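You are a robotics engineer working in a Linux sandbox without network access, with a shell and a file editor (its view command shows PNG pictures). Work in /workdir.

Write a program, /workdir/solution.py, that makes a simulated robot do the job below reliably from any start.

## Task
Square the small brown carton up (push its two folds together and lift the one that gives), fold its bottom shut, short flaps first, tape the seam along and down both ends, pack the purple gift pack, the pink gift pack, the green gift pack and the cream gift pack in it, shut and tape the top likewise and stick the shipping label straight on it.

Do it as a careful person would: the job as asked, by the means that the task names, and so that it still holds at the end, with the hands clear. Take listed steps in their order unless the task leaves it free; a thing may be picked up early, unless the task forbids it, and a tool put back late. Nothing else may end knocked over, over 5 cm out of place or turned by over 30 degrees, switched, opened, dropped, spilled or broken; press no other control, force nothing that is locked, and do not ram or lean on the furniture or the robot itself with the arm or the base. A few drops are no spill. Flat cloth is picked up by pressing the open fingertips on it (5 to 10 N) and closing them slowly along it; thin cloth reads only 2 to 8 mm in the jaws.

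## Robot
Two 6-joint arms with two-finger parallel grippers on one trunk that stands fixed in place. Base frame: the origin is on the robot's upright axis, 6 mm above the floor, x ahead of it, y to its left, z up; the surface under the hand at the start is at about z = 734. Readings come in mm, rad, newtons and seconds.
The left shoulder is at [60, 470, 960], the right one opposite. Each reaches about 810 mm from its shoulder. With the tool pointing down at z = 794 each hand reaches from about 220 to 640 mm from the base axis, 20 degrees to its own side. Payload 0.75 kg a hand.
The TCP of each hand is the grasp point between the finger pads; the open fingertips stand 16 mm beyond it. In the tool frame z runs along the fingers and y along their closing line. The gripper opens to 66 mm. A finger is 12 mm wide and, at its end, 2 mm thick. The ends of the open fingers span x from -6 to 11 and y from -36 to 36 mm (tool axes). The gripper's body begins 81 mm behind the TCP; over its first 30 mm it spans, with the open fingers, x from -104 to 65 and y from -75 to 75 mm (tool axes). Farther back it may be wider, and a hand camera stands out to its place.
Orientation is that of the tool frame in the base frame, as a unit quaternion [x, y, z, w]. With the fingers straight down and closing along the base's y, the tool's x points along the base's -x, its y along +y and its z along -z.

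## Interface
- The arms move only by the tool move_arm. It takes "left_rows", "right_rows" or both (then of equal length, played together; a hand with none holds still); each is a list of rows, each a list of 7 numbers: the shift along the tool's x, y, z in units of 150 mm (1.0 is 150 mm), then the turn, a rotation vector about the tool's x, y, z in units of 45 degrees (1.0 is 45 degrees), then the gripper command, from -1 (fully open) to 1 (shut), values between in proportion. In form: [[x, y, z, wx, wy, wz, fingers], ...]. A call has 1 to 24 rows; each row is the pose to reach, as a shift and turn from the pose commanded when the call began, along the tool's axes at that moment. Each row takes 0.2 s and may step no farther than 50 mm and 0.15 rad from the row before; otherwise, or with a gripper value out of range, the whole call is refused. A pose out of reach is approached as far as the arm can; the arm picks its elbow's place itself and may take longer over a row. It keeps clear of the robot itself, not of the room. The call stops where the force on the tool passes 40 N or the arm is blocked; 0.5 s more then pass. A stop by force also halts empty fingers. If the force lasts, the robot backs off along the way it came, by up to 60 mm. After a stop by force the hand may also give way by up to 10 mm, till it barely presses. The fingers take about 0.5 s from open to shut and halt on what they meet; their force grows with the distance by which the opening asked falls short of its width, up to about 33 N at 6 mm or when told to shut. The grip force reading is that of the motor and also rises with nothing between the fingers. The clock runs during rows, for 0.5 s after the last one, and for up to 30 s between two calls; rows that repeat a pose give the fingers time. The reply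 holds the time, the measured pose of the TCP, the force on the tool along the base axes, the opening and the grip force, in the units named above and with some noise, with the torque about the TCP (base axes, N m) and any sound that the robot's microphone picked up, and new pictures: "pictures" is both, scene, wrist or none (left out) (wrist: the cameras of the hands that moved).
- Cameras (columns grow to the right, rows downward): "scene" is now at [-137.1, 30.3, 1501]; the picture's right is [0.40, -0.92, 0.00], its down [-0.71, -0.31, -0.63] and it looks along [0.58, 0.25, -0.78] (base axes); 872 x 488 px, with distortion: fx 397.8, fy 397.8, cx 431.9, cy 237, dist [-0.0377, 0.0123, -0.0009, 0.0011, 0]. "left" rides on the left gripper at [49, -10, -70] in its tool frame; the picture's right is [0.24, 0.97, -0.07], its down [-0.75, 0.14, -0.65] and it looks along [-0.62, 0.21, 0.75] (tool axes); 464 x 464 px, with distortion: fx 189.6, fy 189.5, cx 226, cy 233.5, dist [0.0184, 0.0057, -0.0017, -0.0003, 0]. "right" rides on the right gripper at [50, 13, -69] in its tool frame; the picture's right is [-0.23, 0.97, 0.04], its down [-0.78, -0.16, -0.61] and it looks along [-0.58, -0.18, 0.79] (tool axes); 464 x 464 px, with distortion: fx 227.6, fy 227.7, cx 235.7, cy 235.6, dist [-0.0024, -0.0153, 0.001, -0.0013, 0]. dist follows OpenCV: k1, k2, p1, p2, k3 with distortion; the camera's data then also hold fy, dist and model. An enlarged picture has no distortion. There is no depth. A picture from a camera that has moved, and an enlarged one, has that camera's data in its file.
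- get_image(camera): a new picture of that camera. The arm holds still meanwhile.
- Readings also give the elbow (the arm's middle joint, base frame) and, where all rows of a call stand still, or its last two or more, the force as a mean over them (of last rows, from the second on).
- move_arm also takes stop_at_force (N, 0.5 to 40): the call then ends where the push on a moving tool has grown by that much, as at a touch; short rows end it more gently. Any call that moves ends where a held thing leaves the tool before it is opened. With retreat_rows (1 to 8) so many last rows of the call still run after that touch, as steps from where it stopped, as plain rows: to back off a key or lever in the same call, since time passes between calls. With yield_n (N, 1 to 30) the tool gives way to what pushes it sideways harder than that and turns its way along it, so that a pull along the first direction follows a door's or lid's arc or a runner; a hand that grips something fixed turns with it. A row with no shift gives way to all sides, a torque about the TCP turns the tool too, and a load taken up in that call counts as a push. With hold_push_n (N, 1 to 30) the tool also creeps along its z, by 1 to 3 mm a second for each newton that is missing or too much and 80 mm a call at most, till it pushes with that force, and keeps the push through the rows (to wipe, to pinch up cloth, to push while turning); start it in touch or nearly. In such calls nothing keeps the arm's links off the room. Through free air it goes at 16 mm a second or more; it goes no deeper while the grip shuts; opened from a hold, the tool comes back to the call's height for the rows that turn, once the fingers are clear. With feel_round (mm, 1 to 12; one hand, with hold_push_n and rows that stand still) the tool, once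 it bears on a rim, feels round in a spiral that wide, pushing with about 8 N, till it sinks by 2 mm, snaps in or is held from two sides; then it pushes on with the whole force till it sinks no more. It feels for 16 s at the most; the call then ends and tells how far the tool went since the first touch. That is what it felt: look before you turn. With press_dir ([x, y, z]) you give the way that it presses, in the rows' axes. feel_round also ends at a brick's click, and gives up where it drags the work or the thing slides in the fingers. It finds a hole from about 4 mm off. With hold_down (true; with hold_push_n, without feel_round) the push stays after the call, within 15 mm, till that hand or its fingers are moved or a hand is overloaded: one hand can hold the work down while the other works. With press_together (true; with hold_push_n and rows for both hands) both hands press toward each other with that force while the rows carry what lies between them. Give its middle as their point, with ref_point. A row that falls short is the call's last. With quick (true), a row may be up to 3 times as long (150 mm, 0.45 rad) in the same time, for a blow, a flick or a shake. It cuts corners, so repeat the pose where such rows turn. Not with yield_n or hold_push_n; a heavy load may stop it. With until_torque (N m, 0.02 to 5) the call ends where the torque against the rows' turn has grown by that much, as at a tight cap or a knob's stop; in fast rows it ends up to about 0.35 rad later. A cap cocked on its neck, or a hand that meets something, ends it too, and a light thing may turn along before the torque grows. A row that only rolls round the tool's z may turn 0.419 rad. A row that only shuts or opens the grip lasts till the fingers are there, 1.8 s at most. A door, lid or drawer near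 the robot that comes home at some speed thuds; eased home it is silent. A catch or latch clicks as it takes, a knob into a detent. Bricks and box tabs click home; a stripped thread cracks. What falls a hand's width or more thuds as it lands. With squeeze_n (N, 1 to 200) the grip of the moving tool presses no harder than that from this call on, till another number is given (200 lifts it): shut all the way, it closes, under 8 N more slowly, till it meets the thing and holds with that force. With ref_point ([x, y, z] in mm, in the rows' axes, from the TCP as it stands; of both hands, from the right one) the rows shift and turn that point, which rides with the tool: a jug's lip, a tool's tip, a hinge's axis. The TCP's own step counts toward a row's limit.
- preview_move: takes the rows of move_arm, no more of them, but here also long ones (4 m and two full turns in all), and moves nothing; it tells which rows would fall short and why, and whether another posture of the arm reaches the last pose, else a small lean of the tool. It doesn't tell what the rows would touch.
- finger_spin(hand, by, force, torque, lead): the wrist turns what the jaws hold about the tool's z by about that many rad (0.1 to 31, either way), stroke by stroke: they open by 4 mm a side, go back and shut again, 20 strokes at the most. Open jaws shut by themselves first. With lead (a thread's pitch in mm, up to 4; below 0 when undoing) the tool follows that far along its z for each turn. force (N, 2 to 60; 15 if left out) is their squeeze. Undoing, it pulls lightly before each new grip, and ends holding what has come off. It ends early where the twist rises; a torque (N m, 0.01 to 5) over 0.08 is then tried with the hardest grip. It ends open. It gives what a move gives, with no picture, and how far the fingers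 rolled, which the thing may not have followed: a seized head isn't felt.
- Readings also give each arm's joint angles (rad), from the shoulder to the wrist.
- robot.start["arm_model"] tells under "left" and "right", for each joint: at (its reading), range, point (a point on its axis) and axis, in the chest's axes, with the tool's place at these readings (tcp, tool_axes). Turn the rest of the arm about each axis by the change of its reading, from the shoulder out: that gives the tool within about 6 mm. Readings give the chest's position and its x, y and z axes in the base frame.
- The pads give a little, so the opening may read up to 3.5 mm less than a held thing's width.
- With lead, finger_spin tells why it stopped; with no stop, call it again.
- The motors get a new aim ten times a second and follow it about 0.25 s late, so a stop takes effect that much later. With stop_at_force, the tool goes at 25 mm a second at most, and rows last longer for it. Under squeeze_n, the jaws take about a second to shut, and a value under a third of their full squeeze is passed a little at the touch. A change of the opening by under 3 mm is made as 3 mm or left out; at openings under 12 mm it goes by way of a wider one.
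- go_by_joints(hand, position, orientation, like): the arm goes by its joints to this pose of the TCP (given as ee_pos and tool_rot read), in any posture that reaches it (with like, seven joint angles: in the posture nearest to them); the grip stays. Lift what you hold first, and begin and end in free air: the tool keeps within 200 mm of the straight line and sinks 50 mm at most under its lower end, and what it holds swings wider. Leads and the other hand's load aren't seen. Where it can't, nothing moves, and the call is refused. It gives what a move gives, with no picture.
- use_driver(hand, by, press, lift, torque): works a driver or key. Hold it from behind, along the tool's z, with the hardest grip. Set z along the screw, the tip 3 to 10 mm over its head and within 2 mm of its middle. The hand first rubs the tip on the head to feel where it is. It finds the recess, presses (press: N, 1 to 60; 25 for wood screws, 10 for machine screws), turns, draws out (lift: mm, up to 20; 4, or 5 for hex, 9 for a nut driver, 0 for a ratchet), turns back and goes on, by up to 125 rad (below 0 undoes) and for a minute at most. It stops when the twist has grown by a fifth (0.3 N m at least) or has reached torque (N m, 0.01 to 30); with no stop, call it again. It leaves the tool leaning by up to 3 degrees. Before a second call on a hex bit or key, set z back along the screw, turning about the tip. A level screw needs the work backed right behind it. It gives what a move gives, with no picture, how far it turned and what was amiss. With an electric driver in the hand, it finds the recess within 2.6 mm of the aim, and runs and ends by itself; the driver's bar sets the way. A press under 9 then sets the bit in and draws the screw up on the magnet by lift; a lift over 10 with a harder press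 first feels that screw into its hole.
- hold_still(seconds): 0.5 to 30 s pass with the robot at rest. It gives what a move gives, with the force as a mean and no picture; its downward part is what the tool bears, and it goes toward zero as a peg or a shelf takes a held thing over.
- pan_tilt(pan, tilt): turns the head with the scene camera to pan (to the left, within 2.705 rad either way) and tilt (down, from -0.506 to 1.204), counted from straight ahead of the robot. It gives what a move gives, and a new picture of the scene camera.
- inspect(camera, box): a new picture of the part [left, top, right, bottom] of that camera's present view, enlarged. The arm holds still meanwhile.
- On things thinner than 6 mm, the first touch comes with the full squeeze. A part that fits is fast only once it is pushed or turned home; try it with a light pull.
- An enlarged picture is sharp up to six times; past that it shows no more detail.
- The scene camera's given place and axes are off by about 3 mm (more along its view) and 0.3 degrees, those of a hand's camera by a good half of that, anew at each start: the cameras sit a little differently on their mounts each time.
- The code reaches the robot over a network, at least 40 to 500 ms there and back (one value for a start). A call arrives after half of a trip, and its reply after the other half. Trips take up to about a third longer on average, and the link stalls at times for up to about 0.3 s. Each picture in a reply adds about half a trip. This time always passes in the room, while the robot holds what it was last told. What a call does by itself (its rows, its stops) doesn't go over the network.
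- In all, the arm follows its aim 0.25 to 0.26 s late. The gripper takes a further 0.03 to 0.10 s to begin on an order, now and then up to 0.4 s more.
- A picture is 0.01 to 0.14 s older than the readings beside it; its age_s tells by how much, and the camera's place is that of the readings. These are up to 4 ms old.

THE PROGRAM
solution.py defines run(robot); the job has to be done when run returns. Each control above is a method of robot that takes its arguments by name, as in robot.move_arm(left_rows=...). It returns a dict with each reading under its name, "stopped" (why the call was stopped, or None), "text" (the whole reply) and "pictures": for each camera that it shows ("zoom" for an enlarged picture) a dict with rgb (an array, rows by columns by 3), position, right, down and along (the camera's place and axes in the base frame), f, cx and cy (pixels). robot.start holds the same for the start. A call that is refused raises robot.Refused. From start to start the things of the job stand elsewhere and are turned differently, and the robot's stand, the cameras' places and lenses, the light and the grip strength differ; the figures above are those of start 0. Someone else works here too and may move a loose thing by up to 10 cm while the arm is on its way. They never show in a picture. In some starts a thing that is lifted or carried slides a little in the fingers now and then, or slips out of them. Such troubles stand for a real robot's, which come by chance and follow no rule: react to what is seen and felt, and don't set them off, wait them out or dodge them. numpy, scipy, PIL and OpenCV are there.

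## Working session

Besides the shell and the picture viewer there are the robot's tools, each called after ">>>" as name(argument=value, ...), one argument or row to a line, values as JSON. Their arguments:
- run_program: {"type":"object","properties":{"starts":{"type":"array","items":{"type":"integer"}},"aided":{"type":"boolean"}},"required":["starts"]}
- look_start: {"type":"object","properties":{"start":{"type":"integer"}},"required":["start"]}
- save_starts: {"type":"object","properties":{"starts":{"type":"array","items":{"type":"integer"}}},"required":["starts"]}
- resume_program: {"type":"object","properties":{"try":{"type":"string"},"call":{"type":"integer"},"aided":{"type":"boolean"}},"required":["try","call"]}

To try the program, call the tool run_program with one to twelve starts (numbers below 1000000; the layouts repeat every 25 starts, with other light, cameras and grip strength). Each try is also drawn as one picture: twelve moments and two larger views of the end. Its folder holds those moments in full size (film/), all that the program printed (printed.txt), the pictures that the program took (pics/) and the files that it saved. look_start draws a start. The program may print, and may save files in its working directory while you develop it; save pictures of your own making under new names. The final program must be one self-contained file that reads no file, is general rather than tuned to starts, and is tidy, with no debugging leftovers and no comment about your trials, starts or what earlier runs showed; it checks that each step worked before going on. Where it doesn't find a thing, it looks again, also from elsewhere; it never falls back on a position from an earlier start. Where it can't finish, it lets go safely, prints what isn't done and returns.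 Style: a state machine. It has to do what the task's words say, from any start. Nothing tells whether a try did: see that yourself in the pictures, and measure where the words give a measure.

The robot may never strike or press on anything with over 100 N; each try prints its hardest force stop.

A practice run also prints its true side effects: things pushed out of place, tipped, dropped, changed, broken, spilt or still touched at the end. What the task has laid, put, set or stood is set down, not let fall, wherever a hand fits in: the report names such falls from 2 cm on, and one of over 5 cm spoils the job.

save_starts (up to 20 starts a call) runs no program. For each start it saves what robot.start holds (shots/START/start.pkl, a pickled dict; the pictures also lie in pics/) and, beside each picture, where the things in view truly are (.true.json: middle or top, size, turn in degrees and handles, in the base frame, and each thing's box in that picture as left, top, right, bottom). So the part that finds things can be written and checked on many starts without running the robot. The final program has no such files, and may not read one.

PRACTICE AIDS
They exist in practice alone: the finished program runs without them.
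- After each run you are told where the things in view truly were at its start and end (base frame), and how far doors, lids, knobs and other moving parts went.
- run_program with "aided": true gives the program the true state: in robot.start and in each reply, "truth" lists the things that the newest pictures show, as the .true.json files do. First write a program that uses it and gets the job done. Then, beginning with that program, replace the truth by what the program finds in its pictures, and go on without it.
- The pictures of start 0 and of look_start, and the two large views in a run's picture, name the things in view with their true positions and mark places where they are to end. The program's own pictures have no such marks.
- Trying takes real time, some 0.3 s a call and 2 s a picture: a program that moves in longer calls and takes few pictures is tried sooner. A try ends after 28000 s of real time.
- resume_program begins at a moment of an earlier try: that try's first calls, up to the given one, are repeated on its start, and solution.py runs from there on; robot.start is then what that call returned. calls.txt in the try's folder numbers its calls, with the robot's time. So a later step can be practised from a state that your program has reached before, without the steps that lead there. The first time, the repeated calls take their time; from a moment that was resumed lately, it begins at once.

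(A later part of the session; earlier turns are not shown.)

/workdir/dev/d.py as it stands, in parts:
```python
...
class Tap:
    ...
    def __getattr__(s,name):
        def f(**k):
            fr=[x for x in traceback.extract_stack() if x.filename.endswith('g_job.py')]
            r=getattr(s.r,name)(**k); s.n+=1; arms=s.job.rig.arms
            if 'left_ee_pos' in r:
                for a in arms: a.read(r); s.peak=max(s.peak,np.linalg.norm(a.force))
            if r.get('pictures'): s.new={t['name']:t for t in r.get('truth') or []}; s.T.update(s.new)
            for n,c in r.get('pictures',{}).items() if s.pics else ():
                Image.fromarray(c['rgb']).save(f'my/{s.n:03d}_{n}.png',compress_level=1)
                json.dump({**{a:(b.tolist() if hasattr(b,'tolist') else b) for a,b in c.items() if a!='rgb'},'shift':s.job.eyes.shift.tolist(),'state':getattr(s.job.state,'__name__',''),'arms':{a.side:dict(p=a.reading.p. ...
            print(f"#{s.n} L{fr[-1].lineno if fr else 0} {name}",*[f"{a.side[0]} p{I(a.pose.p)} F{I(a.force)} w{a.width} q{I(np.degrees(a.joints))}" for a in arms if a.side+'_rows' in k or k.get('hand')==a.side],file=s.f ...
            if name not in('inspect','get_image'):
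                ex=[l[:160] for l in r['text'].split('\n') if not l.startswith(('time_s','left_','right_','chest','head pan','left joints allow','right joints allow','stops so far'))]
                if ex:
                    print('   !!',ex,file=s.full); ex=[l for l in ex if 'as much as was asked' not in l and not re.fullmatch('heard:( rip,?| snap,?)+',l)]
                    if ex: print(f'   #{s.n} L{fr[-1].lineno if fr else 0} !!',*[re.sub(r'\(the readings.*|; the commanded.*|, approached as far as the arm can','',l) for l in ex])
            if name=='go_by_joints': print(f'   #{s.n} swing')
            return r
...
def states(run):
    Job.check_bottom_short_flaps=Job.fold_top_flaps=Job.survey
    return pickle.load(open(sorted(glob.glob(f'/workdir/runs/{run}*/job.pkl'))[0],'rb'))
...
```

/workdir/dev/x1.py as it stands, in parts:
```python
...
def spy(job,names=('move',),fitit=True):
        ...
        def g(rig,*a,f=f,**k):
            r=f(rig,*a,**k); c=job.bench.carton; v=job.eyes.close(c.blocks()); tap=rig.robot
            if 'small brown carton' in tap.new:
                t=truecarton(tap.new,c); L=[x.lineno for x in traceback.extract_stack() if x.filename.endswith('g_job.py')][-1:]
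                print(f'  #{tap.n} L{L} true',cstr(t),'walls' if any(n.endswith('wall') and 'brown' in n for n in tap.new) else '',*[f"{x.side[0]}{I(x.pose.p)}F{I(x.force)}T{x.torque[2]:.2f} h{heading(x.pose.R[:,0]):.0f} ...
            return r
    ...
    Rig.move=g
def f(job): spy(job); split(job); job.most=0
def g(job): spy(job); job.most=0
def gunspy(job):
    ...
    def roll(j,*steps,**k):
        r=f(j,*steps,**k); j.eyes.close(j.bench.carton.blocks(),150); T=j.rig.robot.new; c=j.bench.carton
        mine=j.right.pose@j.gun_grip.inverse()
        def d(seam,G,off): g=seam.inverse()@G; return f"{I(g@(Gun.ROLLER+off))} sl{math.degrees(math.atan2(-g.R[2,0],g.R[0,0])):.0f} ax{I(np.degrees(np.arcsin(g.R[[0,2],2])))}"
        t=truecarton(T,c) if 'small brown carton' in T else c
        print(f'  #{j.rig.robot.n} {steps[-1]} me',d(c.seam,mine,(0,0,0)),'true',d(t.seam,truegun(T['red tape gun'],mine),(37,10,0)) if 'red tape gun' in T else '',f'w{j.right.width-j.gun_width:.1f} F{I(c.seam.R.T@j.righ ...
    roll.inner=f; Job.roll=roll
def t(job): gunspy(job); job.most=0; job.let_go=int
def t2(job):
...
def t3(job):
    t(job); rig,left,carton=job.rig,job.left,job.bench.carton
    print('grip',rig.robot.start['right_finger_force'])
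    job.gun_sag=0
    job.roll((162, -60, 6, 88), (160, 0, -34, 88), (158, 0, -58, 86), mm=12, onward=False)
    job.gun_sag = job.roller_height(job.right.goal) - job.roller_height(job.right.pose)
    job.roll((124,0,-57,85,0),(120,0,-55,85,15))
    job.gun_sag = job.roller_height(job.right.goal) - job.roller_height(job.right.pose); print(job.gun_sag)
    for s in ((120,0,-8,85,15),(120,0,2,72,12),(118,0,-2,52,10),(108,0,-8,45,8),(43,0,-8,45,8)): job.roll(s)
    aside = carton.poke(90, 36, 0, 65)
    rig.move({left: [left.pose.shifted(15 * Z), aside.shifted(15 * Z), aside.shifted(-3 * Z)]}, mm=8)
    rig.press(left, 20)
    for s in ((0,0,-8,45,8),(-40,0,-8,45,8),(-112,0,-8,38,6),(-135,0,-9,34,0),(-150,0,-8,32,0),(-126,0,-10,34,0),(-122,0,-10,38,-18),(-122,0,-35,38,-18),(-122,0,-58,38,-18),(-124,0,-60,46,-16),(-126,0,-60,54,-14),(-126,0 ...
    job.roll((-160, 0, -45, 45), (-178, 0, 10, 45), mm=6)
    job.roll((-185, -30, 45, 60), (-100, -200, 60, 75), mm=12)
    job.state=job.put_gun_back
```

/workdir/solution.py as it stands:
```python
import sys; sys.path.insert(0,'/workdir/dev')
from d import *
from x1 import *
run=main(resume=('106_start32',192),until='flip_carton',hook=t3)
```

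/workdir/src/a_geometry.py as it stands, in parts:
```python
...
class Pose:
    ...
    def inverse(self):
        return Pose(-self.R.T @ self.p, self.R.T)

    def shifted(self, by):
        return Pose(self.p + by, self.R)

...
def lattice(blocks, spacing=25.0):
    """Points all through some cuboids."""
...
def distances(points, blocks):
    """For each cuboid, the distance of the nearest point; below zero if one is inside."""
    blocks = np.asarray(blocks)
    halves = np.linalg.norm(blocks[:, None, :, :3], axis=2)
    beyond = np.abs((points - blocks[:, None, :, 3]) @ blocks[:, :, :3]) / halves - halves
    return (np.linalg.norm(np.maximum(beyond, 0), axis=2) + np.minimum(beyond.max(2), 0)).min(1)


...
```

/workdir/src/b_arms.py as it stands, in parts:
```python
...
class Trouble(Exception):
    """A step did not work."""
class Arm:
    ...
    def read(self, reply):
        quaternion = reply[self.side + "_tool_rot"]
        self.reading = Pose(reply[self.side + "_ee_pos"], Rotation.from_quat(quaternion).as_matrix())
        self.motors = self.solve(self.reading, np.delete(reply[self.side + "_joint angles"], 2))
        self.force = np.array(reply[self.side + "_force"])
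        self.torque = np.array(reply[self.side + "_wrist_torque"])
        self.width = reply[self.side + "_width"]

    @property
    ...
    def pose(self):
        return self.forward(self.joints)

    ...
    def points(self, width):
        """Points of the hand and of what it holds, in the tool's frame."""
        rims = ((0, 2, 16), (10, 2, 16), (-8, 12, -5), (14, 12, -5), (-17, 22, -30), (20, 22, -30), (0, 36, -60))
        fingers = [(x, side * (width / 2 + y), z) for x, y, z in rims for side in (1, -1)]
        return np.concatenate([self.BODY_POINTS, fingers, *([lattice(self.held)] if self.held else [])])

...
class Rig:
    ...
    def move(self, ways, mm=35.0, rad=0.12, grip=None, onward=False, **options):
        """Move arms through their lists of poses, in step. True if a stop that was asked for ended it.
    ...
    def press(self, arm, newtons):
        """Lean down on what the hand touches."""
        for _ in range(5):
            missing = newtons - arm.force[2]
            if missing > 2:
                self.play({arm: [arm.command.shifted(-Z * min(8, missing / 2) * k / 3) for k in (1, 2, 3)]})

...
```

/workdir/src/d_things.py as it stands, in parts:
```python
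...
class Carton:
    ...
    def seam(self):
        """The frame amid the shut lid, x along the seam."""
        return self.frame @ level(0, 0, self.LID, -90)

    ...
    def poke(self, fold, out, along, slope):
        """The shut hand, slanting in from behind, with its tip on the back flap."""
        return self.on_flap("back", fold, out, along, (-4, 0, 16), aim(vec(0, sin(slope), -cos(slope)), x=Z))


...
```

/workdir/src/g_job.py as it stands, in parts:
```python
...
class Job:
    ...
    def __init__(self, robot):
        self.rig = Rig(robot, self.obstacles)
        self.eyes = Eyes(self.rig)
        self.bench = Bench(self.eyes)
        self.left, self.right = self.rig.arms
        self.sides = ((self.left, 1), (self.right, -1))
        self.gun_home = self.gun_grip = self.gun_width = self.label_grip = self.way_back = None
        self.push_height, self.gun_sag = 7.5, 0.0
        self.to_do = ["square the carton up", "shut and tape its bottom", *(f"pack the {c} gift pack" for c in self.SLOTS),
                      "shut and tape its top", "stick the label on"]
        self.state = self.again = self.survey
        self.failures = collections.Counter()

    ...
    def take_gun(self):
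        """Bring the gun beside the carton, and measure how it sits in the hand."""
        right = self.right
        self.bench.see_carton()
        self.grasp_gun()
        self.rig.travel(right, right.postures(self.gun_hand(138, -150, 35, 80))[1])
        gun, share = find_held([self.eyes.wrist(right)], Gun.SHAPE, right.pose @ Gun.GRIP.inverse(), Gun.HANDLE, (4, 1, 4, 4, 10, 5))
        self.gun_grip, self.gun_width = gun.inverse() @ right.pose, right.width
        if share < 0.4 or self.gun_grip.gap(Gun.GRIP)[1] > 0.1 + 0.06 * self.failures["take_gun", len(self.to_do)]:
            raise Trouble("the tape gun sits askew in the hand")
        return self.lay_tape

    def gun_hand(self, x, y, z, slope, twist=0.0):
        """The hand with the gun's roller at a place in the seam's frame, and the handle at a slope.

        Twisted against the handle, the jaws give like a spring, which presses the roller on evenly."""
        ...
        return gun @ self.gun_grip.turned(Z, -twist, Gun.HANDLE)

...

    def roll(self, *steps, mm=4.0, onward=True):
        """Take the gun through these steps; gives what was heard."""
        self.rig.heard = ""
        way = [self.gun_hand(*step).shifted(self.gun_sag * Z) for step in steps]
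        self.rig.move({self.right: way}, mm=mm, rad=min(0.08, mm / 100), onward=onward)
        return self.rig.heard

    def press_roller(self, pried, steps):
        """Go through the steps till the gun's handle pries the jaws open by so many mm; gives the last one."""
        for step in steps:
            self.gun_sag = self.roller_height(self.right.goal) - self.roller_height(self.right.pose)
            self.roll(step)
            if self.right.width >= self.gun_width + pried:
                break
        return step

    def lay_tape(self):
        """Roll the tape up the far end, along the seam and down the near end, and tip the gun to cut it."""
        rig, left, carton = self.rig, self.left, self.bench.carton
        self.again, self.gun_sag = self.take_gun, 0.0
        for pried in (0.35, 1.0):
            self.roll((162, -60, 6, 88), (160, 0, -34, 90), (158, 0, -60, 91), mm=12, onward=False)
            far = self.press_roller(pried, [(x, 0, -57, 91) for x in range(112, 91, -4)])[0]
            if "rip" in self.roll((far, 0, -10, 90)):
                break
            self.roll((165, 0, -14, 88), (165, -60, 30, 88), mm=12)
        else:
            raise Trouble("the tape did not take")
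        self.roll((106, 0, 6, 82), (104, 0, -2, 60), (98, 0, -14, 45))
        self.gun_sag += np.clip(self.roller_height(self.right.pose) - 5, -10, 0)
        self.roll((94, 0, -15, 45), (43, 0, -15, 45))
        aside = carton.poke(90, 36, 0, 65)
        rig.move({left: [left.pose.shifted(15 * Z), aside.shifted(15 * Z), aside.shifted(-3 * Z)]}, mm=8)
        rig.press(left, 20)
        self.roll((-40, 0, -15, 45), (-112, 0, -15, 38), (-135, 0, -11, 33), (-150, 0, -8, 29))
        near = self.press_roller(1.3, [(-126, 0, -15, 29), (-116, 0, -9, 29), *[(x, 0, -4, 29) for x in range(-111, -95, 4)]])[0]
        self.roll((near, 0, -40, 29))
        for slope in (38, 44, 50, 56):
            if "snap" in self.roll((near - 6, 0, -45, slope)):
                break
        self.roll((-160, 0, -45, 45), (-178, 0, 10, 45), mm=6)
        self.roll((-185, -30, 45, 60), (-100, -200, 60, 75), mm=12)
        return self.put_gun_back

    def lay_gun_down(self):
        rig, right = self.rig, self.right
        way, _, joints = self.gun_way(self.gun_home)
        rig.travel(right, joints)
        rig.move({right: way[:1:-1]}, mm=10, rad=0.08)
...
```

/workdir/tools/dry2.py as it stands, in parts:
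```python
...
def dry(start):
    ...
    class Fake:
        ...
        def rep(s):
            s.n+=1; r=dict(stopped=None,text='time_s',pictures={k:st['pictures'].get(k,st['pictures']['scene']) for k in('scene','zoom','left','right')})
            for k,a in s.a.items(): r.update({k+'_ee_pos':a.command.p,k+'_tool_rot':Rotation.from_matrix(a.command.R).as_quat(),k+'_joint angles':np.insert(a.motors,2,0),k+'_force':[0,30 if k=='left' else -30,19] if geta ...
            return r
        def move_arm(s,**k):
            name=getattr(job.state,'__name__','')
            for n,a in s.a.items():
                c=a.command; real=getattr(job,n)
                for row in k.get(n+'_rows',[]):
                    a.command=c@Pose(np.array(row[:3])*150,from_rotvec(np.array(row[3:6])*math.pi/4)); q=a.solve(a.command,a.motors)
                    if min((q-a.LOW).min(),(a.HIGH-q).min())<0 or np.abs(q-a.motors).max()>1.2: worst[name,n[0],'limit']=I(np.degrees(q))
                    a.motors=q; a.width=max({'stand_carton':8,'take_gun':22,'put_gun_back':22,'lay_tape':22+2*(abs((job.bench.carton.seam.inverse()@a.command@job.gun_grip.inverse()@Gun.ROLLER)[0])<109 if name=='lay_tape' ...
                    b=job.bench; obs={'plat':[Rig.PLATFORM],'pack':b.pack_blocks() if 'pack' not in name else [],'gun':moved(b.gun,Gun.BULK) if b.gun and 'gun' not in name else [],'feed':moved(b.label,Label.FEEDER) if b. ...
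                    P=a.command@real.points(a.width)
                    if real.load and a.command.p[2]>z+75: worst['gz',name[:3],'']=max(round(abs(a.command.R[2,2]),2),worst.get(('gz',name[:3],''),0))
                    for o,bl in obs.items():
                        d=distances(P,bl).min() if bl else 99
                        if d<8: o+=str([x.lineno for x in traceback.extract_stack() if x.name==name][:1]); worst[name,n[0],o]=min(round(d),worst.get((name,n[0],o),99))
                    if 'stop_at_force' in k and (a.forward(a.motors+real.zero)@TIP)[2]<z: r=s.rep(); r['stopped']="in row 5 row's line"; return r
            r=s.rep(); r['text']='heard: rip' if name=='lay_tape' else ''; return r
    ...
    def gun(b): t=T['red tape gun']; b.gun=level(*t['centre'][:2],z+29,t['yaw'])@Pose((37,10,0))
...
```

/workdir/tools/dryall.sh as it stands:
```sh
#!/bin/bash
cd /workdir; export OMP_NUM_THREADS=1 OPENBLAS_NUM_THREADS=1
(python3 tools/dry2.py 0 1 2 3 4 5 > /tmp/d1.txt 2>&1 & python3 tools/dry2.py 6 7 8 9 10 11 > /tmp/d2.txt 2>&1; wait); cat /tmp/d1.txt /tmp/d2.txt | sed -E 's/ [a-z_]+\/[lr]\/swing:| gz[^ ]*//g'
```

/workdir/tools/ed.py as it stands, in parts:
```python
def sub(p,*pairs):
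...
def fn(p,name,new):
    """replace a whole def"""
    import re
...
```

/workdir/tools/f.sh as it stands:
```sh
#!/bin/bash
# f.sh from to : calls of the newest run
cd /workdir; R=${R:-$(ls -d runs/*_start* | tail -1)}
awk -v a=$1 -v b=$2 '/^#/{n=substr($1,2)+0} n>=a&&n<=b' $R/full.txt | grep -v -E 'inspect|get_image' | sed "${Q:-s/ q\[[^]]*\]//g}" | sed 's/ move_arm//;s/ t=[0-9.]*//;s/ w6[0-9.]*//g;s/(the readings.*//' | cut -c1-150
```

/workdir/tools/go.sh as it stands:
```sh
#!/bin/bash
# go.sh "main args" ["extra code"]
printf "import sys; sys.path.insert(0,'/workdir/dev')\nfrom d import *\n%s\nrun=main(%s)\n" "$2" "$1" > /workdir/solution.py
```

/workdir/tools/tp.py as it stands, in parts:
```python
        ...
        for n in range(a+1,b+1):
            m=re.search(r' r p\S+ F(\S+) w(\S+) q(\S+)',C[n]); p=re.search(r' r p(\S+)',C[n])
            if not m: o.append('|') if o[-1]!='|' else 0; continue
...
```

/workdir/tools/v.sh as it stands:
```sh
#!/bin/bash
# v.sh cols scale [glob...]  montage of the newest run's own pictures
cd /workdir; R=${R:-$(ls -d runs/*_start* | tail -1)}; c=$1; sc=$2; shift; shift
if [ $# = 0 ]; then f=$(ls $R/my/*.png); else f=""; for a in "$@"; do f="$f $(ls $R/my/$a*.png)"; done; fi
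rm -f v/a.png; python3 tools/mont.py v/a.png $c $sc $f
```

>>> resume_program(
  try="106_start32",
  call=192,
  aided=true,
)

```text
start 32: the program ran to its end; ended at 459 s after 72 calls; force stops 0; side effects: none; picture: runs/109_start32/film.png
truly, at the start (base frame, mm): small brown carton middle [364.0, 170.0, 742.0], turned -86.0 degrees; purple gift pack middle [247.0, 386.0, 759.0], turned -74.0 degrees; small brown carton inside top [319.0, 167.0, 829.0], turned -86.0 degrees; pink gift pack middle [539.0, 482.0, 759.0], turned 85.0 degrees; green gift pack middle [560.0, 296.0, 759.0], turned -101.0 degrees; cream gift pack middle [409.0, 393.0, 759.0], turned -30.0 degrees; shipping label middle [624.0, -118.0, 816.0], turned -86.0 degrees; small brown carton back bottom flap middle [282.0, -6.0, 752.0], turned to 0.0 degrees (shut 90.0, open 0.0); small brown carton back wall middle [375.0, 0.0, 752.0], turned to 178.0 degrees (shut 90.0, open 0.0); small brown carton front bottom flap middle [270.0, 163.0, 742.0], turned to 0.0 degrees (shut 90.0, open 0.0); small brown carton back top flap middle [469.0, 7.0, 752.0], turned to 0.0 degrees (shut 90.0, open 0.0); small brown carton left bottom flap middle [272.0, 198.0, 749.0], turned to 0.0 degrees (shut 90.0, open 0.0); small brown carton left wall middle [361.0, 205.0, 749.0], turned to 2.0 degrees (shut 90.0, open 0.0); small brown carton front top flap middle [457.0, 176.0, 742.0], turned to 0.0 degrees (shut 90.0, open 0.0); small brown carton left top flap middle [451.0, 211.0, 749.0], turned to 0.0 degrees (shut 90.0, open 0.0); pink ribbon reel middle [642.0, 483.0, 751.0], turned -82.0 degrees
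truly, at the end (base frame, mm): small brown carton middle [360.0, -101.0, 877.0], turned -26.0 degrees; purple gift pack middle [247.0, 386.0, 759.0], turned -74.0 degrees; small brown carton inside top [398.0, -23.0, 921.0], turned -26.0 degrees; pink gift pack middle [539.0, 482.0, 759.0], turned 85.0 degrees; green gift pack middle [560.0, 296.0, 759.0], turned -101.0 degrees; cream gift pack middle [409.0, 393.0, 759.0], turned -30.0 degrees; shipping label middle [624.0, -118.0, 816.0], turned -86.0 degrees; red tape gun middle [432.0, -282.0, 769.0], turned 29.0 degrees; white liner pad middle [516.0, -587.0, 753.0], turned -80.0 degrees; small brown carton front bottom flap middle [379.0, -62.0, 927.0], turned to 90.2 degrees (shut 90.0, open 0.0)
truly, parts that move: small brown carton back bottom flap turns from 90 (shut) to 0 (open) degrees: 0 at the start, 0 to 90 on the way, 90 at the end; small brown carton back wall turns from 90 (shut) to 0 (open) degrees: 178 at the start, 92.3 to 178 on the way, 92.3 at the end; small brown carton front bottom flap turns from 90 (shut) to 0 (open) degrees: 0 at the start, 0 to 90.3 on the way, 90.2 at the end; small brown carton back top flap turns from 90 (shut) to 0 (open) degrees: 0 at the start, 0 to 0 on the way, 0 at the end; small brown carton left bottom flap turns from 90 (shut) to 0 (open) degrees: 0 at the start, 0 to 92.2 on the way, 92.2 at the end; small brown carton left wall turns from 90 (shut) to 0 (open) degrees: 2 at the start, 2 to 87.7 on the way, 87.7 at the end; small brown carton front top flap turns from 90 (shut) to 0 (open) degrees: 0 at the start, 0 to 2.2 on the way, 1.4 at the end; small brown carton left top flap turns from 90 (shut) to 0 (open) degrees: 0 at the start, 0 to 0 on the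 way, 0 at the end
```

```bash
cd /workdir && cat runs/109_start32/out.txt | cut -c1-200
```

```text
grip 24.1
  #194 (158, 0, -58, 86) me [156,3,-57] sl87 ax[0,0] true [156,7,-55] sl87 ax[1,-1] w0.0 F[1,0,-1]  c [-2,1,0]
  #196 (120, 0, -55, 85, 15) me [90,-4,-55] sl97 ax[0,1] true [135,-2,-64] sl83 ax[4,0] w3.7 F[4,0,-6]  c [-2,1,0]
8.900821664011545
  #198 (120, 0, -8, 85, 15) me [90,-3,3] sl98 ax[-1,1] true [136,-1,-7] sl83 ax[3,0] w3.7 F[5,0,-9] r c [-2,1,0]
  #200 (120, 0, 2, 72, 12) me [88,0,12] sl83 ax[-1,0] true [123,5,11] sl73 ax[2,-1] w2.7 F[7,7,-2] r c [-2,1,0]
  #202 (118, 0, -2, 52, 10) me [88,5,16] sl61 ax[0,-2] true [88,11,12] sl62 ax[1,-4] w0.0 F[1,6,6] rr c [-2,1,0]
  #204 (108, 0, -8, 45, 8) me [89,8,13] sl51 ax[1,-3] true [93,12,11] sl51 ax[3,-3] w0.0 F[-1,1,7]  c [-2,1,0]
  #206 (43, 0, -8, 45, 8) me [28,6,7] sl51 ax[0,-2] true [43,11,12] sl47 ax[2,-3] w0.6 F[3,6,1] r c [-2,1,0]
  #214 (0, 0, -8, 45, 8) me [-13,7,5] sl51 ax[0,-2] true [5,13,11] sl45 ax[2,-3] w1.0 F[2,5,2] rr c [-2,2,0]
  #216 (-40, 0, -8, 45, 8) me [-57,5,3] sl52 ax[0,-2] true [-37,10,11] sl46 ax[2,-3] w1.3 F[2,-3,1] rr c [-2,2,0]
  #218 (-112, 0, -8, 38, 6) me [-122,3,0] sl43 ax[0,-1] true [-103,9,11] sl37 ax[3,-2] w1.3 F[3,-5,2] rrr c [-2,2,0]
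  #220 (-135, 0, -9, 34, 0) me [-134,0,3] sl34 ax[0,0] true [-120,7,10] sl31 ax[2,-1] w0.6 F[4,-5,0] r c [-2,2,0]
  #222 (-150, 0, -8, 32, 0) me [-153,0,-6] sl34 ax[0,0] true [-150,2,-11] sl36 ax[2,0] w0.0 F[4,-6,-3]  c [-2,2,0]
  #224 (-126, 0, -10, 34, 0) me [-137,0,-8] sl36 ax[0,0] true [-137,3,-14] sl38 ax[2,0] w0.0 F[-6,8,-7]  c [-2,2,0]
  #226 (-122, 0, -10, 38, -18) me [-103,1,30] sl24 ax[1,0] true [-136,3,-17] sl43 ax[0,-2] w5.1 F[-10,6,-7] r c [-2,2,0]
  #228 (-122, 0, -35, 38, -18) me [-101,0,8] sl24 ax[1,0] true [-135,2,-40] sl43 ax[1,-2] w5.1 F[-6,1,-1] r c [-2,2,0]
  #230 (-122, 0, -58, 38, -18) me [-101,1,-14] sl24 ax[1,0] true [-135,2,-62] sl43 ax[0,-2] w5.1 F[-6,2,1] r c [-2,2,0]
  #232 (-124, 0, -60, 46, -16) me [-96,1,-22] sl32 ax[1,0] true [-138,2,-65] sl51 ax[0,-2] w5.4 F[-6,7,-7] S c [-2,2,0]
  #234 (-126, 0, -60, 54, -14) me [-100,2,-27] sl42 ax[1,0] true [-148,0,-62] sl61 ax[-1,-1] w5.1 F[-6,6,-4]  c [-2,2,0]
  #236 (-126, 0, -60, 60, -12) me [-105,3,-32] sl50 ax[1,0] true [-156,1,-59] sl68 ax[0,-1] w5.1 F[-6,6,-2]  c [-1,2,0]
  #238 (-178, 0, 10, 45) me [-181,0,14] sl46 ax[0,0] true [-212,1,-12] sl59 ax[0,-1] w3.0 F[-1,2,-9]  c [-1,2,0]
  #241 (-100, -200, 60, 75) me [-102,-201,68] sl76 ax[0,0] true [-113,-198,56] sl80 ax[1,-2] w0.6 F[-2,5,-1]  c [-1,2,0]
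   #242 swing
@241 put_gun_back F16 0s
   #252 swing
@249 check_gun_back F7 1s #254g0.77 #255S0.81[1,-2,1]
@255 check_tape F13 1s #256C0.63 #256C0.56[90,90,25,65] ERR [2,-2,0] yaw-0.3 th-0.1 [0,0,-65,0] #257C0.62 #257T========= #258C0.63 #258T=# #262T=#
@264 END ['pack the purple gift pack']
```

```bash
cd /workdir && cd tools && python3 - <<'E'
from ed import *
fn('g','press_roller','')
fn('g','roller_height','')
fn('g','roll','''
    def roll(self, *steps, mm=4.0, onward=True):
        """Take the gun through these steps; gives what was heard."""
        self.rig.heard = ""
        way = [self.gun_hand(*step).shifted(self.gun_sag * Z) for step in steps]
        self.rig.move({self.right: way}, mm=mm, rad=min(0.08, mm / 100), onward=onward)
        return self.rig.heard

    def measure_sag(self):
        """How far the roller hangs below its goal, in free air."""
        roller = self.gun_grip.inverse() @ Gun.ROLLER
        self.gun_sag = (self.right.goal @ roller - self.right.pose @ roller)[2]
''')
fn('g','lay_tape','''
    def lay_tape(self):
        """Roll the tape up the far end, along the seam and down the near end, and tip the gun to cut it.

        The weaker the grip, the more twist it takes to press the tape on."""
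        rig, left, carton = self.rig, self.left, self.bench.carton
        self.again, self.gun_sag = self.take_gun, 0.0
        least = np.interp(self.right.squeeze, (21, 33), (19, 7)) + 2 * self.failures["check_tape", len(self.to_do)]
        for twist in (least, least + 5):
            self.roll((162, -60, 6, 88), (160, 0, -34, 88), (158, 0, -58, 86), mm=12, onward=False)
            self.measure_sag()
            self.roll((124, 0, -55, 85), (120, 0, -52, 85, twist))
            if "rip" in self.roll((120, 0, 0, 85, twist)):
                break
            self.roll((165, 0, -14, 88), (165, -60, 30, 88), mm=12)
        else:
            raise Trouble("the tape did not take")
        self.roll((120, 0, 4, 72, twist - 2), (122, 0, -5, 52, 8), (108, 0, -12, 45, 8), (50, 0, -10, 45, 8))
        aside = carton.poke(90, 36, 0, 65)
        rig.move({left: [left.pose.shifted(15 * Z), aside.shifted(15 * Z), aside.shifted(-3 * Z)]}, mm=8)
        rig.press(left, 20)
        self.roll((-40, 0, -8, 45, 8), (-115, 0, -5, 38, 6), (-138, 0, -4, 34), (-150, 0, 0, 32))
        self.measure_sag()
        self.roll((-128, 0, -7, 33), (-122, 0, -7, 35, -twist - 3))
        self.roll((-122, 0, -54, 35, -twist - 3))
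        for slope in (45, 52, 59):
            if "snap" in self.roll((-122, 0, -56, slope, -twist)):
                break
        self.roll((-160, 0, -50, 48, 2 - twist), (-178, 0, 10, 48, 2 - twist), mm=6)
        self.roll((-185, -30, 45, 60), (-100, -200, 60, 75), mm=12)
        return self.put_gun_back
''')
sub('g','self.gun_grip = self.gun_width = self.label_grip','self.gun_grip = self.label_grip','self.gun_grip, self.gun_width = gun.inverse() @ right.pose, right.width','self.gun_grip = gun.inverse() @ right.pose')
sub('b','''        self.torque = np.array(reply[self.side + "_wrist_torque"])
        self.width = reply[self.side + "_width"]
''','''        self.width, self.squeeze = reply[self.side + "_width"], reply[self.side + "_finger_force"]
''')
sub('tools/dry2.py',"k+'_wrist_torque':[0,0,0]","k+'_finger_force':float(os.environ.get('GRIP',23))")
sub('dev/x1.py','{j.right.width-j.gun_width:.1f}','{j.right.width:.1f}','def t(job): gunspy(job);','def t(job): job.right.read(job.rig.robot.start); print("grip",job.right.squeeze,job.right.width); gunspy(job);','T{x.torque[2]:.2f}','')
sub('dev/d.py','w{a.width} q','w{a.width} s{a.squeeze:.0f} q')
sub('tools/tp.py',r"w(\S+) q(\S+)'",r"w(\S+) s\S+ q(\S+)'","        o=[]\n","        o=[f's{j.right.squeeze:.0f}']; j.gun_width=j.right.width\n")
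E
cd ..; grep -n "torque" src/*.py; tools/dryall.sh | grep -oE '^[0-9]+ [0-9]+|lay_tape[^ ]*|NOREACH.*|Not done.*' | paste -s | sed -E 's/\t([0-9]+ [0-9]+)/\n\1/g'
```

```text
0 356	lay_tape/r/plat[564]:5	lay_tape/r/plat[566]:7
1 353	lay_tape/r/plat[564]:7
2 369	lay_tape/r/plat[564]:2	lay_tape/r/plat[566]:4
3 356
4 383
5 360
6 369
7 356
8 353	lay_tape/r/plat[564]:1	lay_tape/r/plat[566]:3
9 355
10 358
11 360
```

```bash
cd /workdir && cat > /tmp/t.py <<'E'
import sys; sys.path.insert(0,'/workdir/dev'); from d import *
j=pickle.loads(states('106_start33')[427]); r=j.right
print(j.bench.carton.seam.p, j.bench.table)
for st in ((-122,0,-54,35,-20),(-132,0,-58,39,-20),(-122,0,-54,35,-10),(-122,0,-56,45,-17),(-160,0,-50,48,-15),(-150,0,0,32),(-107,0,-40,29)):
    H=j.gun_hand(*st)
    for nm,P in (('hand',r.points(22)[:len(r.BODY_POINTS)+14]),('held',lattice(r.held))):
        d=np.array([distances((H@p)[None],[Rig.PLATFORM]).min() for p in P]); k=d.argmin(); print(st,nm,round(d[k]),I(P[k]),I(H@P[k]))
E
OMP_NUM_THREADS=1 python3 /tmp/t.py
```

```text
[381.4  13.3 840.5] 735.1614139692246
(-122, 0, -54, 35, -20) hand 9 [20,75,-81] [109,46,842]
(-122, 0, -54, 35, -20) held 46 [79,25,-25] [198,63,874]
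(-132, 0, -58, 39, -20) hand 15 [20,75,-81] [104,49,848]
(-132, 0, -58, 39, -20) held 45 [79,25,-25] [195,64,875]
(-122, 0, -54, 35, -10) hand 12 [20,75,-81] [98,51,845]
(-122, 0, -54, 35, -10) held 33 [79,25,-25] [191,66,864]
(-122, 0, -56, 45, -17) hand 32 [20,75,-81] [117,43,865]
(-122, 0, -56, 45, -17) held 57 [79,25,-25] [210,57,880]
(-160, 0, -50, 48, -15) hand 46 [20,75,-81] [84,58,879]
(-160, 0, -50, 48, -15) held 39 [119,31,-21] [207,60,860]
(-150, 0, 0, 32) hand 62 [20,75,-81] [59,69,895]
(-150, 0, 0, 32) held 39 [172,44,-19] [216,53,840]
(-107, 0, -40, 29) hand 14 [20,75,-81] [96,53,847]
(-107, 0, -40, 29) held 29 [79,25,-25] [189,67,860]
```

```bash
cd /workdir && tools/go.sh "resume=('106_start29',471),until='clear_feeder',hook=t" "from x1 import *"; grep -v swing runs/106_start27/out.txt | cut -c1-200 | head -12; R=runs/106_start27 tools/f.sh 96 130 | cut -c1-130
```

```text
@0 survey F6 3s #6f0.43 #8p0.28 #10p0.16 #12p0.36 #14p0.48 #16g0.78 #17S0.83[-4,-8,0] #18l0.71 #19S0.84[-5,-7,0]
@19 calibrate_arms F7 8s #40cal0.72 [ 1.8 0.2 0.3 -3.9 -1.8 -2.3] [-0.3 1. -1.  0.6 0.7 -0.5][5,9,-1] #41f0.43
@42 clear_packs F0 4s #43f0.42 #45p0.31 #47p0.16 #49p0.34 #51p0.51 #53g0.76 #54S0.83[2,1,-1] #55l0.70 #56S0.84[1,2,-1]
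@56 place_carton F13 9s #60S0.61[1,2,-3] #67f0.20 #68f0.33 #70p0.29 #72p0.16 #74p0.34 #76p0.51 #78g0.76 #79S0.83[2,0,-1] #80l0.70 #81S0.84[0,1,-1] #85S0.59[2,3,-3] #92f0.20 #93f0.31 #95p0.28 #97p0.16 
@106 open_carton F31 0s #110S0.55[2,3,-3]
check_opened: the carton has not opened
@132 check_opened F5 2s #135Ly0.51 th9[0,2,-3]
clear_packs: the flat carton is not to be seen
@135 clear_packs F5 11s #136f0.19 #137f0.31 #138f0.18 #140f0.38 #141f0.16 #142f0.21 #145f0.36 #146f0.19 #147f0.17
clear_packs: the flat carton is not to be seen
@149 clear_packs F5 11s #150f0.19 #151f0.32 #152f0.17 #154f0.38 #155f0.14 #156f0.21 #159f0.37 #160f0.20 #161f0.18
clear_packs: the flat carton is not to be seen
#107 L226 l p[358,240,837] F[2,0,2] w0.0
#108 L226 r p[326,-211,841] F[2,1,3] w0.0
#109 L227 l p[358,239,796] F[1,0,3] w0.0 r p[328,-211,803] F[2,0,3] w0.0
#111 L229 l p[357,239,762] F[-1,1,2] w0.0 r p[328,-209,769] F[1,0,3] w0.0
#112 L231 l p[358,240,744] F[-1,0,6] w0.0
   !! ["stopped in row 9 (left hand): the force on the tool changed by as much as was asked; the commanded pose now lies on the ro
#113 L231 r p[329,-208,744] F[-1,0,4] w0.0
   !! ["stopped in row 12 (right hand): the force on the tool changed by as much as was asked; the commanded pose now lies on the 
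#114 L234 l p[359,239,745] F[0,0,2] w0.0
#115 L235 r p[331,-207,751] F[-3,-3,2] w0.0
#116 L238 r p[330,-204,751] F[-3,-3,2] w0.0
#117 L238 r p[331,-200,751] F[-3,-2,3] w0.0
#118 L238 r p[331,-198,751] F[-3,-4,2] w0.0
#119 L238 r p[331,-195,751] F[-2,-3,3] w0.0
#120 L238 r p[331,-191,750] F[-4,-4,2] w0.0
#121 L238 r p[331,-189,750] F[-3,-3,2] w0.0
#122 L238 r p[331,-187,750] F[-4,-5,2] w0.0
#123 L238 r p[332,-185,749] F[-3,-9,4] w0.0
#124 L238 r p[333,-185,749] F[-5,-12,6] w0.0
#125 L243 r p[329,-184,758] F[-1,-11,-4] w0.0
#126 L247 r p[333,-181,766] F[1,-17,-4] w0.0
#127 L247 r p[336,-180,788] F[-3,-17,-4] w0.0
#128 L247 r p[340,-174,809] F[0,-14,-4] w0.0
#129 L247 r p[342,-156,837] F[-3,-18,4] w0.0
#130 L247 r p[343,-149,847] F[-7,-28,13] w0.0
```

>>> resume_program(
  try="106_start29",
  call=471,
  aided=true,
)

```text
start 29: the program ran to its end; ended at 885 s after 0 calls; force stops 0; side effects: order carton front top is still touched; order gun is still touched; order carton back top is still touched; picture: runs/110_start29/film.png
truly, at the start (base frame, mm): small brown carton middle [349.0, 58.0, 746.0], turned -74.0 degrees; purple gift pack middle [294.0, 342.0, 760.0], turned -81.0 degrees; small brown carton inside top [306.0, 46.0, 833.0], turned -74.0 degrees; pink gift pack middle [384.0, 307.0, 760.0], turned -93.0 degrees; green gift pack middle [513.0, 172.0, 760.0], turned -79.0 degrees; cream gift pack middle [592.0, 333.0, 760.0], turned -57.0 degrees; shipping label middle [596.0, -272.0, 819.0], turned -73.0 degrees; small brown carton back wall middle [396.0, -105.0, 756.0], turned to 178.0 degrees (shut 90.0, open 0.0); small brown carton back bottom flap middle [306.0, -131.0, 756.0], turned to 0.0 degrees (shut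 90.0, open 0.0); small brown carton front bottom flap middle [259.0, 32.0, 746.0], turned to 0.0 degrees (shut 90.0, open 0.0); small brown carton left wall middle [339.0, 92.0, 753.0], turned to 2.0 degrees (shut 90.0, open 0.0); small brown carton back top flap middle [486.0, -79.0, 756.0], turned to 0.0 degrees (shut 90.0, open 0.0); small brown carton left bottom flap middle [253.0, 67.0, 753.0], turned to 0.0 degrees (shut 90.0, open 0.0); small brown carton front top flap middle [439.0, 84.0, 746.0], turned to 0.0 degrees (shut 90.0, open 0.0); small brown carton left top flap middle [425.0, 117.0, 753.0], turned to 0.0 degrees (shut 90.0, open 0.0); red tape gun middle [354.0, -353.0, 773.0], turned 61.0 degrees
truly, at the end (base frame, mm): small brown carton middle [348.0, -61.0, 796.0], turned 156.0 degrees; purple gift pack middle [330.0, 41.0, 767.0], turned -114.0 degrees; small brown carton inside top [383.0, 19.0, 752.0], turned 156.0 degrees; pink gift pack middle [381.0, 19.0, 764.0], turned 66.0 degrees; green gift pack middle [322.0, 46.0, 800.0], turned 65.0 degrees; cream gift pack middle [374.0, 22.0, 797.0], turned -113.0 degrees; shipping label middle [596.0, -272.0, 819.0], turned -73.0 degrees; small brown carton front top flap middle [365.0, -21.0, 847.0], turned to 90.3 degrees (shut 90.0, open 0.0); small brown carton back top flap middle [403.0, 58.0, 848.0], turned to 89.3 degrees (shut 90.0, open 0.0); small brown carton right top flap middle [312.0, 49.0, 843.0], turned to 90.0 degrees (shut 90.0, open 0.0); red tape gun middle [471.0, -178.0, 1037.0], turned -6.0 degrees; small brown carton left top flap middle [457.0, -13.0, 843.0], turned to 90.0 degrees (shut 90.0, open 0.0); small brown carton back wall middle [421.0, 97.0, 796.0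], turned to 88.9 degrees (shut 90.0, open 0.0); small brown carton right wall middle [273.0, 67.0, 796.0], turned to 91.1 degrees (shut 90.0, open 0.0); small brown carton left wall middle [496.0, -31.0, 796.0], turned to 91.1 degrees (shut 90.0, open 0.0); label feeder middle [621.0, -264.0, 782.0], turned -73.0 degrees
truly, parts that move: small brown carton back wall turns from 90 (shut) to 0 (open) degrees: 178 at the start, 45 to 178 on the way, 88.9 at the end; small brown carton back bottom flap turns from 90 (shut) to 0 (open) degrees: 0 at the start, -0.1 to 90 on the way, 90 at the end; small brown carton front bottom flap turns from 90 (shut) to 0 (open) degrees: 0 at the start, 0 to 90.4 on the way, 90 at the end; small brown carton left wall turns from 90 (shut) to 0 (open) degrees: 2 at the start, 2 to 135 on the way, 91.1 at the end; small brown carton back top flap turns from 90 (shut) to 0 (open) degrees: 0 at the start, -33.1 to 89.3 on the way, 89.3 at the end; small brown carton left bottom flap turns from 90 (shut) to 0 (open) degrees: 0 at the start, -1.7 to 164.7 on the way, 89.9 at the end; small brown carton front top flap turns from 90 (shut) to 0 (open) degrees: 0 at the start, -32.8 to 90.3 on the way, 90.3 at the end; small brown carton left top flap turns from 90 (shut) to 0 (open) degrees: 0 at the start, 0 to 156.2 on the way, 90 at the end
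```

```bash
cd /workdir && cat runs/110_start29/out.txt | cut -c1-200
```

```text
grip 33.4 21.8
@471 END ['shut and tape its top']
```

```bash
cd /workdir && sed -i 's/job.most=0/job.most=sum(job.failures.values())/g' dev/x1.py; R=runs/106_start27 tools/v.sh 3 0.62 060 068 093 110 135 137
```

```text
(no output)
```

>>> resume_program(
  try="106_start29",
  call=471,
  aided=true,
)

```text
start 29: the program ran to its end; ended at 1007 s after 57 calls; force stops 0; side effects: none; picture: runs/111_start29/film.png
truly, at the start (base frame, mm): small brown carton middle [349.0, 58.0, 746.0], turned -74.0 degrees; purple gift pack middle [294.0, 342.0, 760.0], turned -81.0 degrees; small brown carton inside top [306.0, 46.0, 833.0], turned -74.0 degrees; pink gift pack middle [384.0, 307.0, 760.0], turned -93.0 degrees; green gift pack middle [513.0, 172.0, 760.0], turned -79.0 degrees; cream gift pack middle [592.0, 333.0, 760.0], turned -57.0 degrees; shipping label middle [596.0, -272.0, 819.0], turned -73.0 degrees; small brown carton back wall middle [396.0, -105.0, 756.0], turned to 178.0 degrees (shut 90.0, open 0.0); small brown carton back bottom flap middle [306.0, -131.0, 756.0], turned to 0.0 degrees (shut 90.0, open 0.0); small brown carton front bottom flap middle [259.0, 32.0, 746.0], turned to 0.0 degrees (shut 90.0, open 0.0); small brown carton left wall middle [339.0, 92.0, 753.0], turned to 2.0 degrees (shut 90.0, open 0.0); small brown carton back top flap middle [486.0, -79.0, 756.0], turned to 0.0 degrees (shut 90.0, open 0.0); small brown carton left bottom flap middle [253.0, 67.0, 753.0], turned to 0.0 degrees (shut 90.0, open 0.0); small brown carton front top flap middle [439.0, 84.0, 746.0], turned to 0.0 degrees (shut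 90.0, open 0.0); small brown carton left top flap middle [425.0, 117.0, 753.0], turned to 0.0 degrees (shut 90.0, open 0.0); red tape gun middle [354.0, -353.0, 773.0], turned 61.0 degrees
truly, at the end (base frame, mm): small brown carton middle [348.0, -61.0, 796.0], turned 156.0 degrees; purple gift pack middle [330.0, 41.0, 768.0], turned -114.0 degrees; shipping label middle [596.0, -272.0, 819.0], turned -73.0 degrees; red tape gun middle [357.0, -350.0, 773.0], turned 61.0 degrees; white liner pad middle [401.0, -710.0, 758.0], turned -90.0 degrees
truly, parts that move: small brown carton back wall turns from 90 (shut) to 0 (open) degrees: 178 at the start, 88.9 to 178 on the way, 88.9 at the end; small brown carton back bottom flap turns from 90 (shut) to 0 (open) degrees: 0 at the start, 0 to 0 on the way, 0 at the end; small brown carton front bottom flap turns from 90 (shut) to 0 (open) degrees: 0 at the start, 0 to 0 on the way, 0 at the end; small brown carton left wall turns from 90 (shut) to 0 (open) degrees: 2 at the start, 2 to 91.1 on the way, 91.1 at the end; small brown carton back top flap turns from 90 (shut) to 0 (open) degrees: 0 at the start, 0 to 89.9 on the way, 89.9 at the end; small brown carton left bottom flap turns from 90 (shut) to 0 (open) degrees: 0 at the start, 0 to 0 on the way, 0 at the end; small brown carton front top flap turns from 90 (shut) to 0 (open) degrees: 0 at the start, 0 to 90.3 on the way, 90.2 at the end; small brown carton left top flap turns from 90 (shut) to 0 (open) degrees: 0 at the start, 0 to 90 on the way, 89.9 at the end
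```

```bash
cd /workdir && cat runs/111_start29/out.txt | cut -c1-200
```

```text
grip 33.1 21.8
  #473 (158, 0, -58, 86) me [156,0,-61] sl87 ax[0,0] true [151,10,-51] sl87 ax[5,-3] w21.8 F[1,1,-1]  c [1,-3,-3]
  #475 (120, 0, -52, 85, np.float64(7.0)) me [119,-5,-52] sl89 ax[-1,1] true [135,8,-47] sl83 ax[1,-3] w22.7 F[8,5,-8] r c [1,-3,-3]
  #477 (120, 0, 0, 85, np.float64(7.0)) me [100,0,8] sl92 ax[0,0] true [94,13,15] sl92 ax[1,-4] w21.8 F[-1,0,-8] rr c [1,-3,-3]
  #481 (50, 0, -10, 45, 8) me [36,7,2] sl51 ax[0,-2] true [42,12,12] sl48 ax[2,-4] w22.1 F[2,5,2] rrrrr c [1,-3,-3]
  #491 (-150, 0, 0, 32) me [-154,-1,-1] sl34 ax[0,0] true [-152,-2,5] sl34 ax[2,-1] w21.8 F[4,-6,-3] rrrrrrr c [1,-3,-3]
  #493 (-122, 0, -7, 35, np.float64(-10.0)) me [-103,-1,15] sl26 ax[0,0] true [-103,-2,19] sl27 ax[2,-1] w21.8 F[-4,6,-8]  c [1,-3,-3]
  #495 (-122, 0, -54, 35, np.float64(-10.0)) me [-99,3,-7] sl22 ax[0,-1] true [-91,0,12] sl17 ax[2,-2] w22.4 F[2,-3,6] r c [1,-3,-3]
  #497 (-122, 0, -56, 45, np.float64(-7.0)) me [-101,9,-11] sl35 ax[1,-2] true [-85,0,12] sl28 ax[1,-1] w23.0 F[-3,5,2]  c [1,-3,-3]
  #499 (-122, 0, -56, 52, np.float64(-7.0)) me [-99,9,-11] sl42 ax[1,-3] true [-80,0,12] sl34 ax[2,-1] w23.0 F[-2,5,3] r c [1,-3,-3]
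  #501 (-122, 0, -56, 59, np.float64(-7.0)) me [-97,11,-10] sl49 ax[1,-3] true [-75,0,12] sl41 ax[2,-1] w23.4 F[-4,3,4]  c [1,-3,-3]
  #503 (-178, 0, 10, 48, np.float64(-5.0)) me [-169,-1,18] sl45 ax[0,0] true [-178,-11,17] sl48 ax[1,1] w22.4 F[0,0,-10] r c [1,-3,-3]
  #506 (-100, -200, 60, 75) me [-103,-200,63] sl76 ax[0,0] true [-109,-210,63] sl79 ax[1,1] w22.1 F[-2,6,-6] S c [1,-3,-3]
@471 lay_tape F18 1s
@506 put_gun_back F17 0s
   #516 swing
@513 check_gun_back F6 1s #518g0.77 #519S0.83[3,3,2]
check_tape: tape covers 100% of the seam, 0% and 100% of the ends
@519 check_tape F10 1s #520C0.74 #520C0.54[90,90,28,65] #521C0.73 #521T========= #522C0.78 #522T...... #526T=#
@528 END ['shut and tape its top']
```

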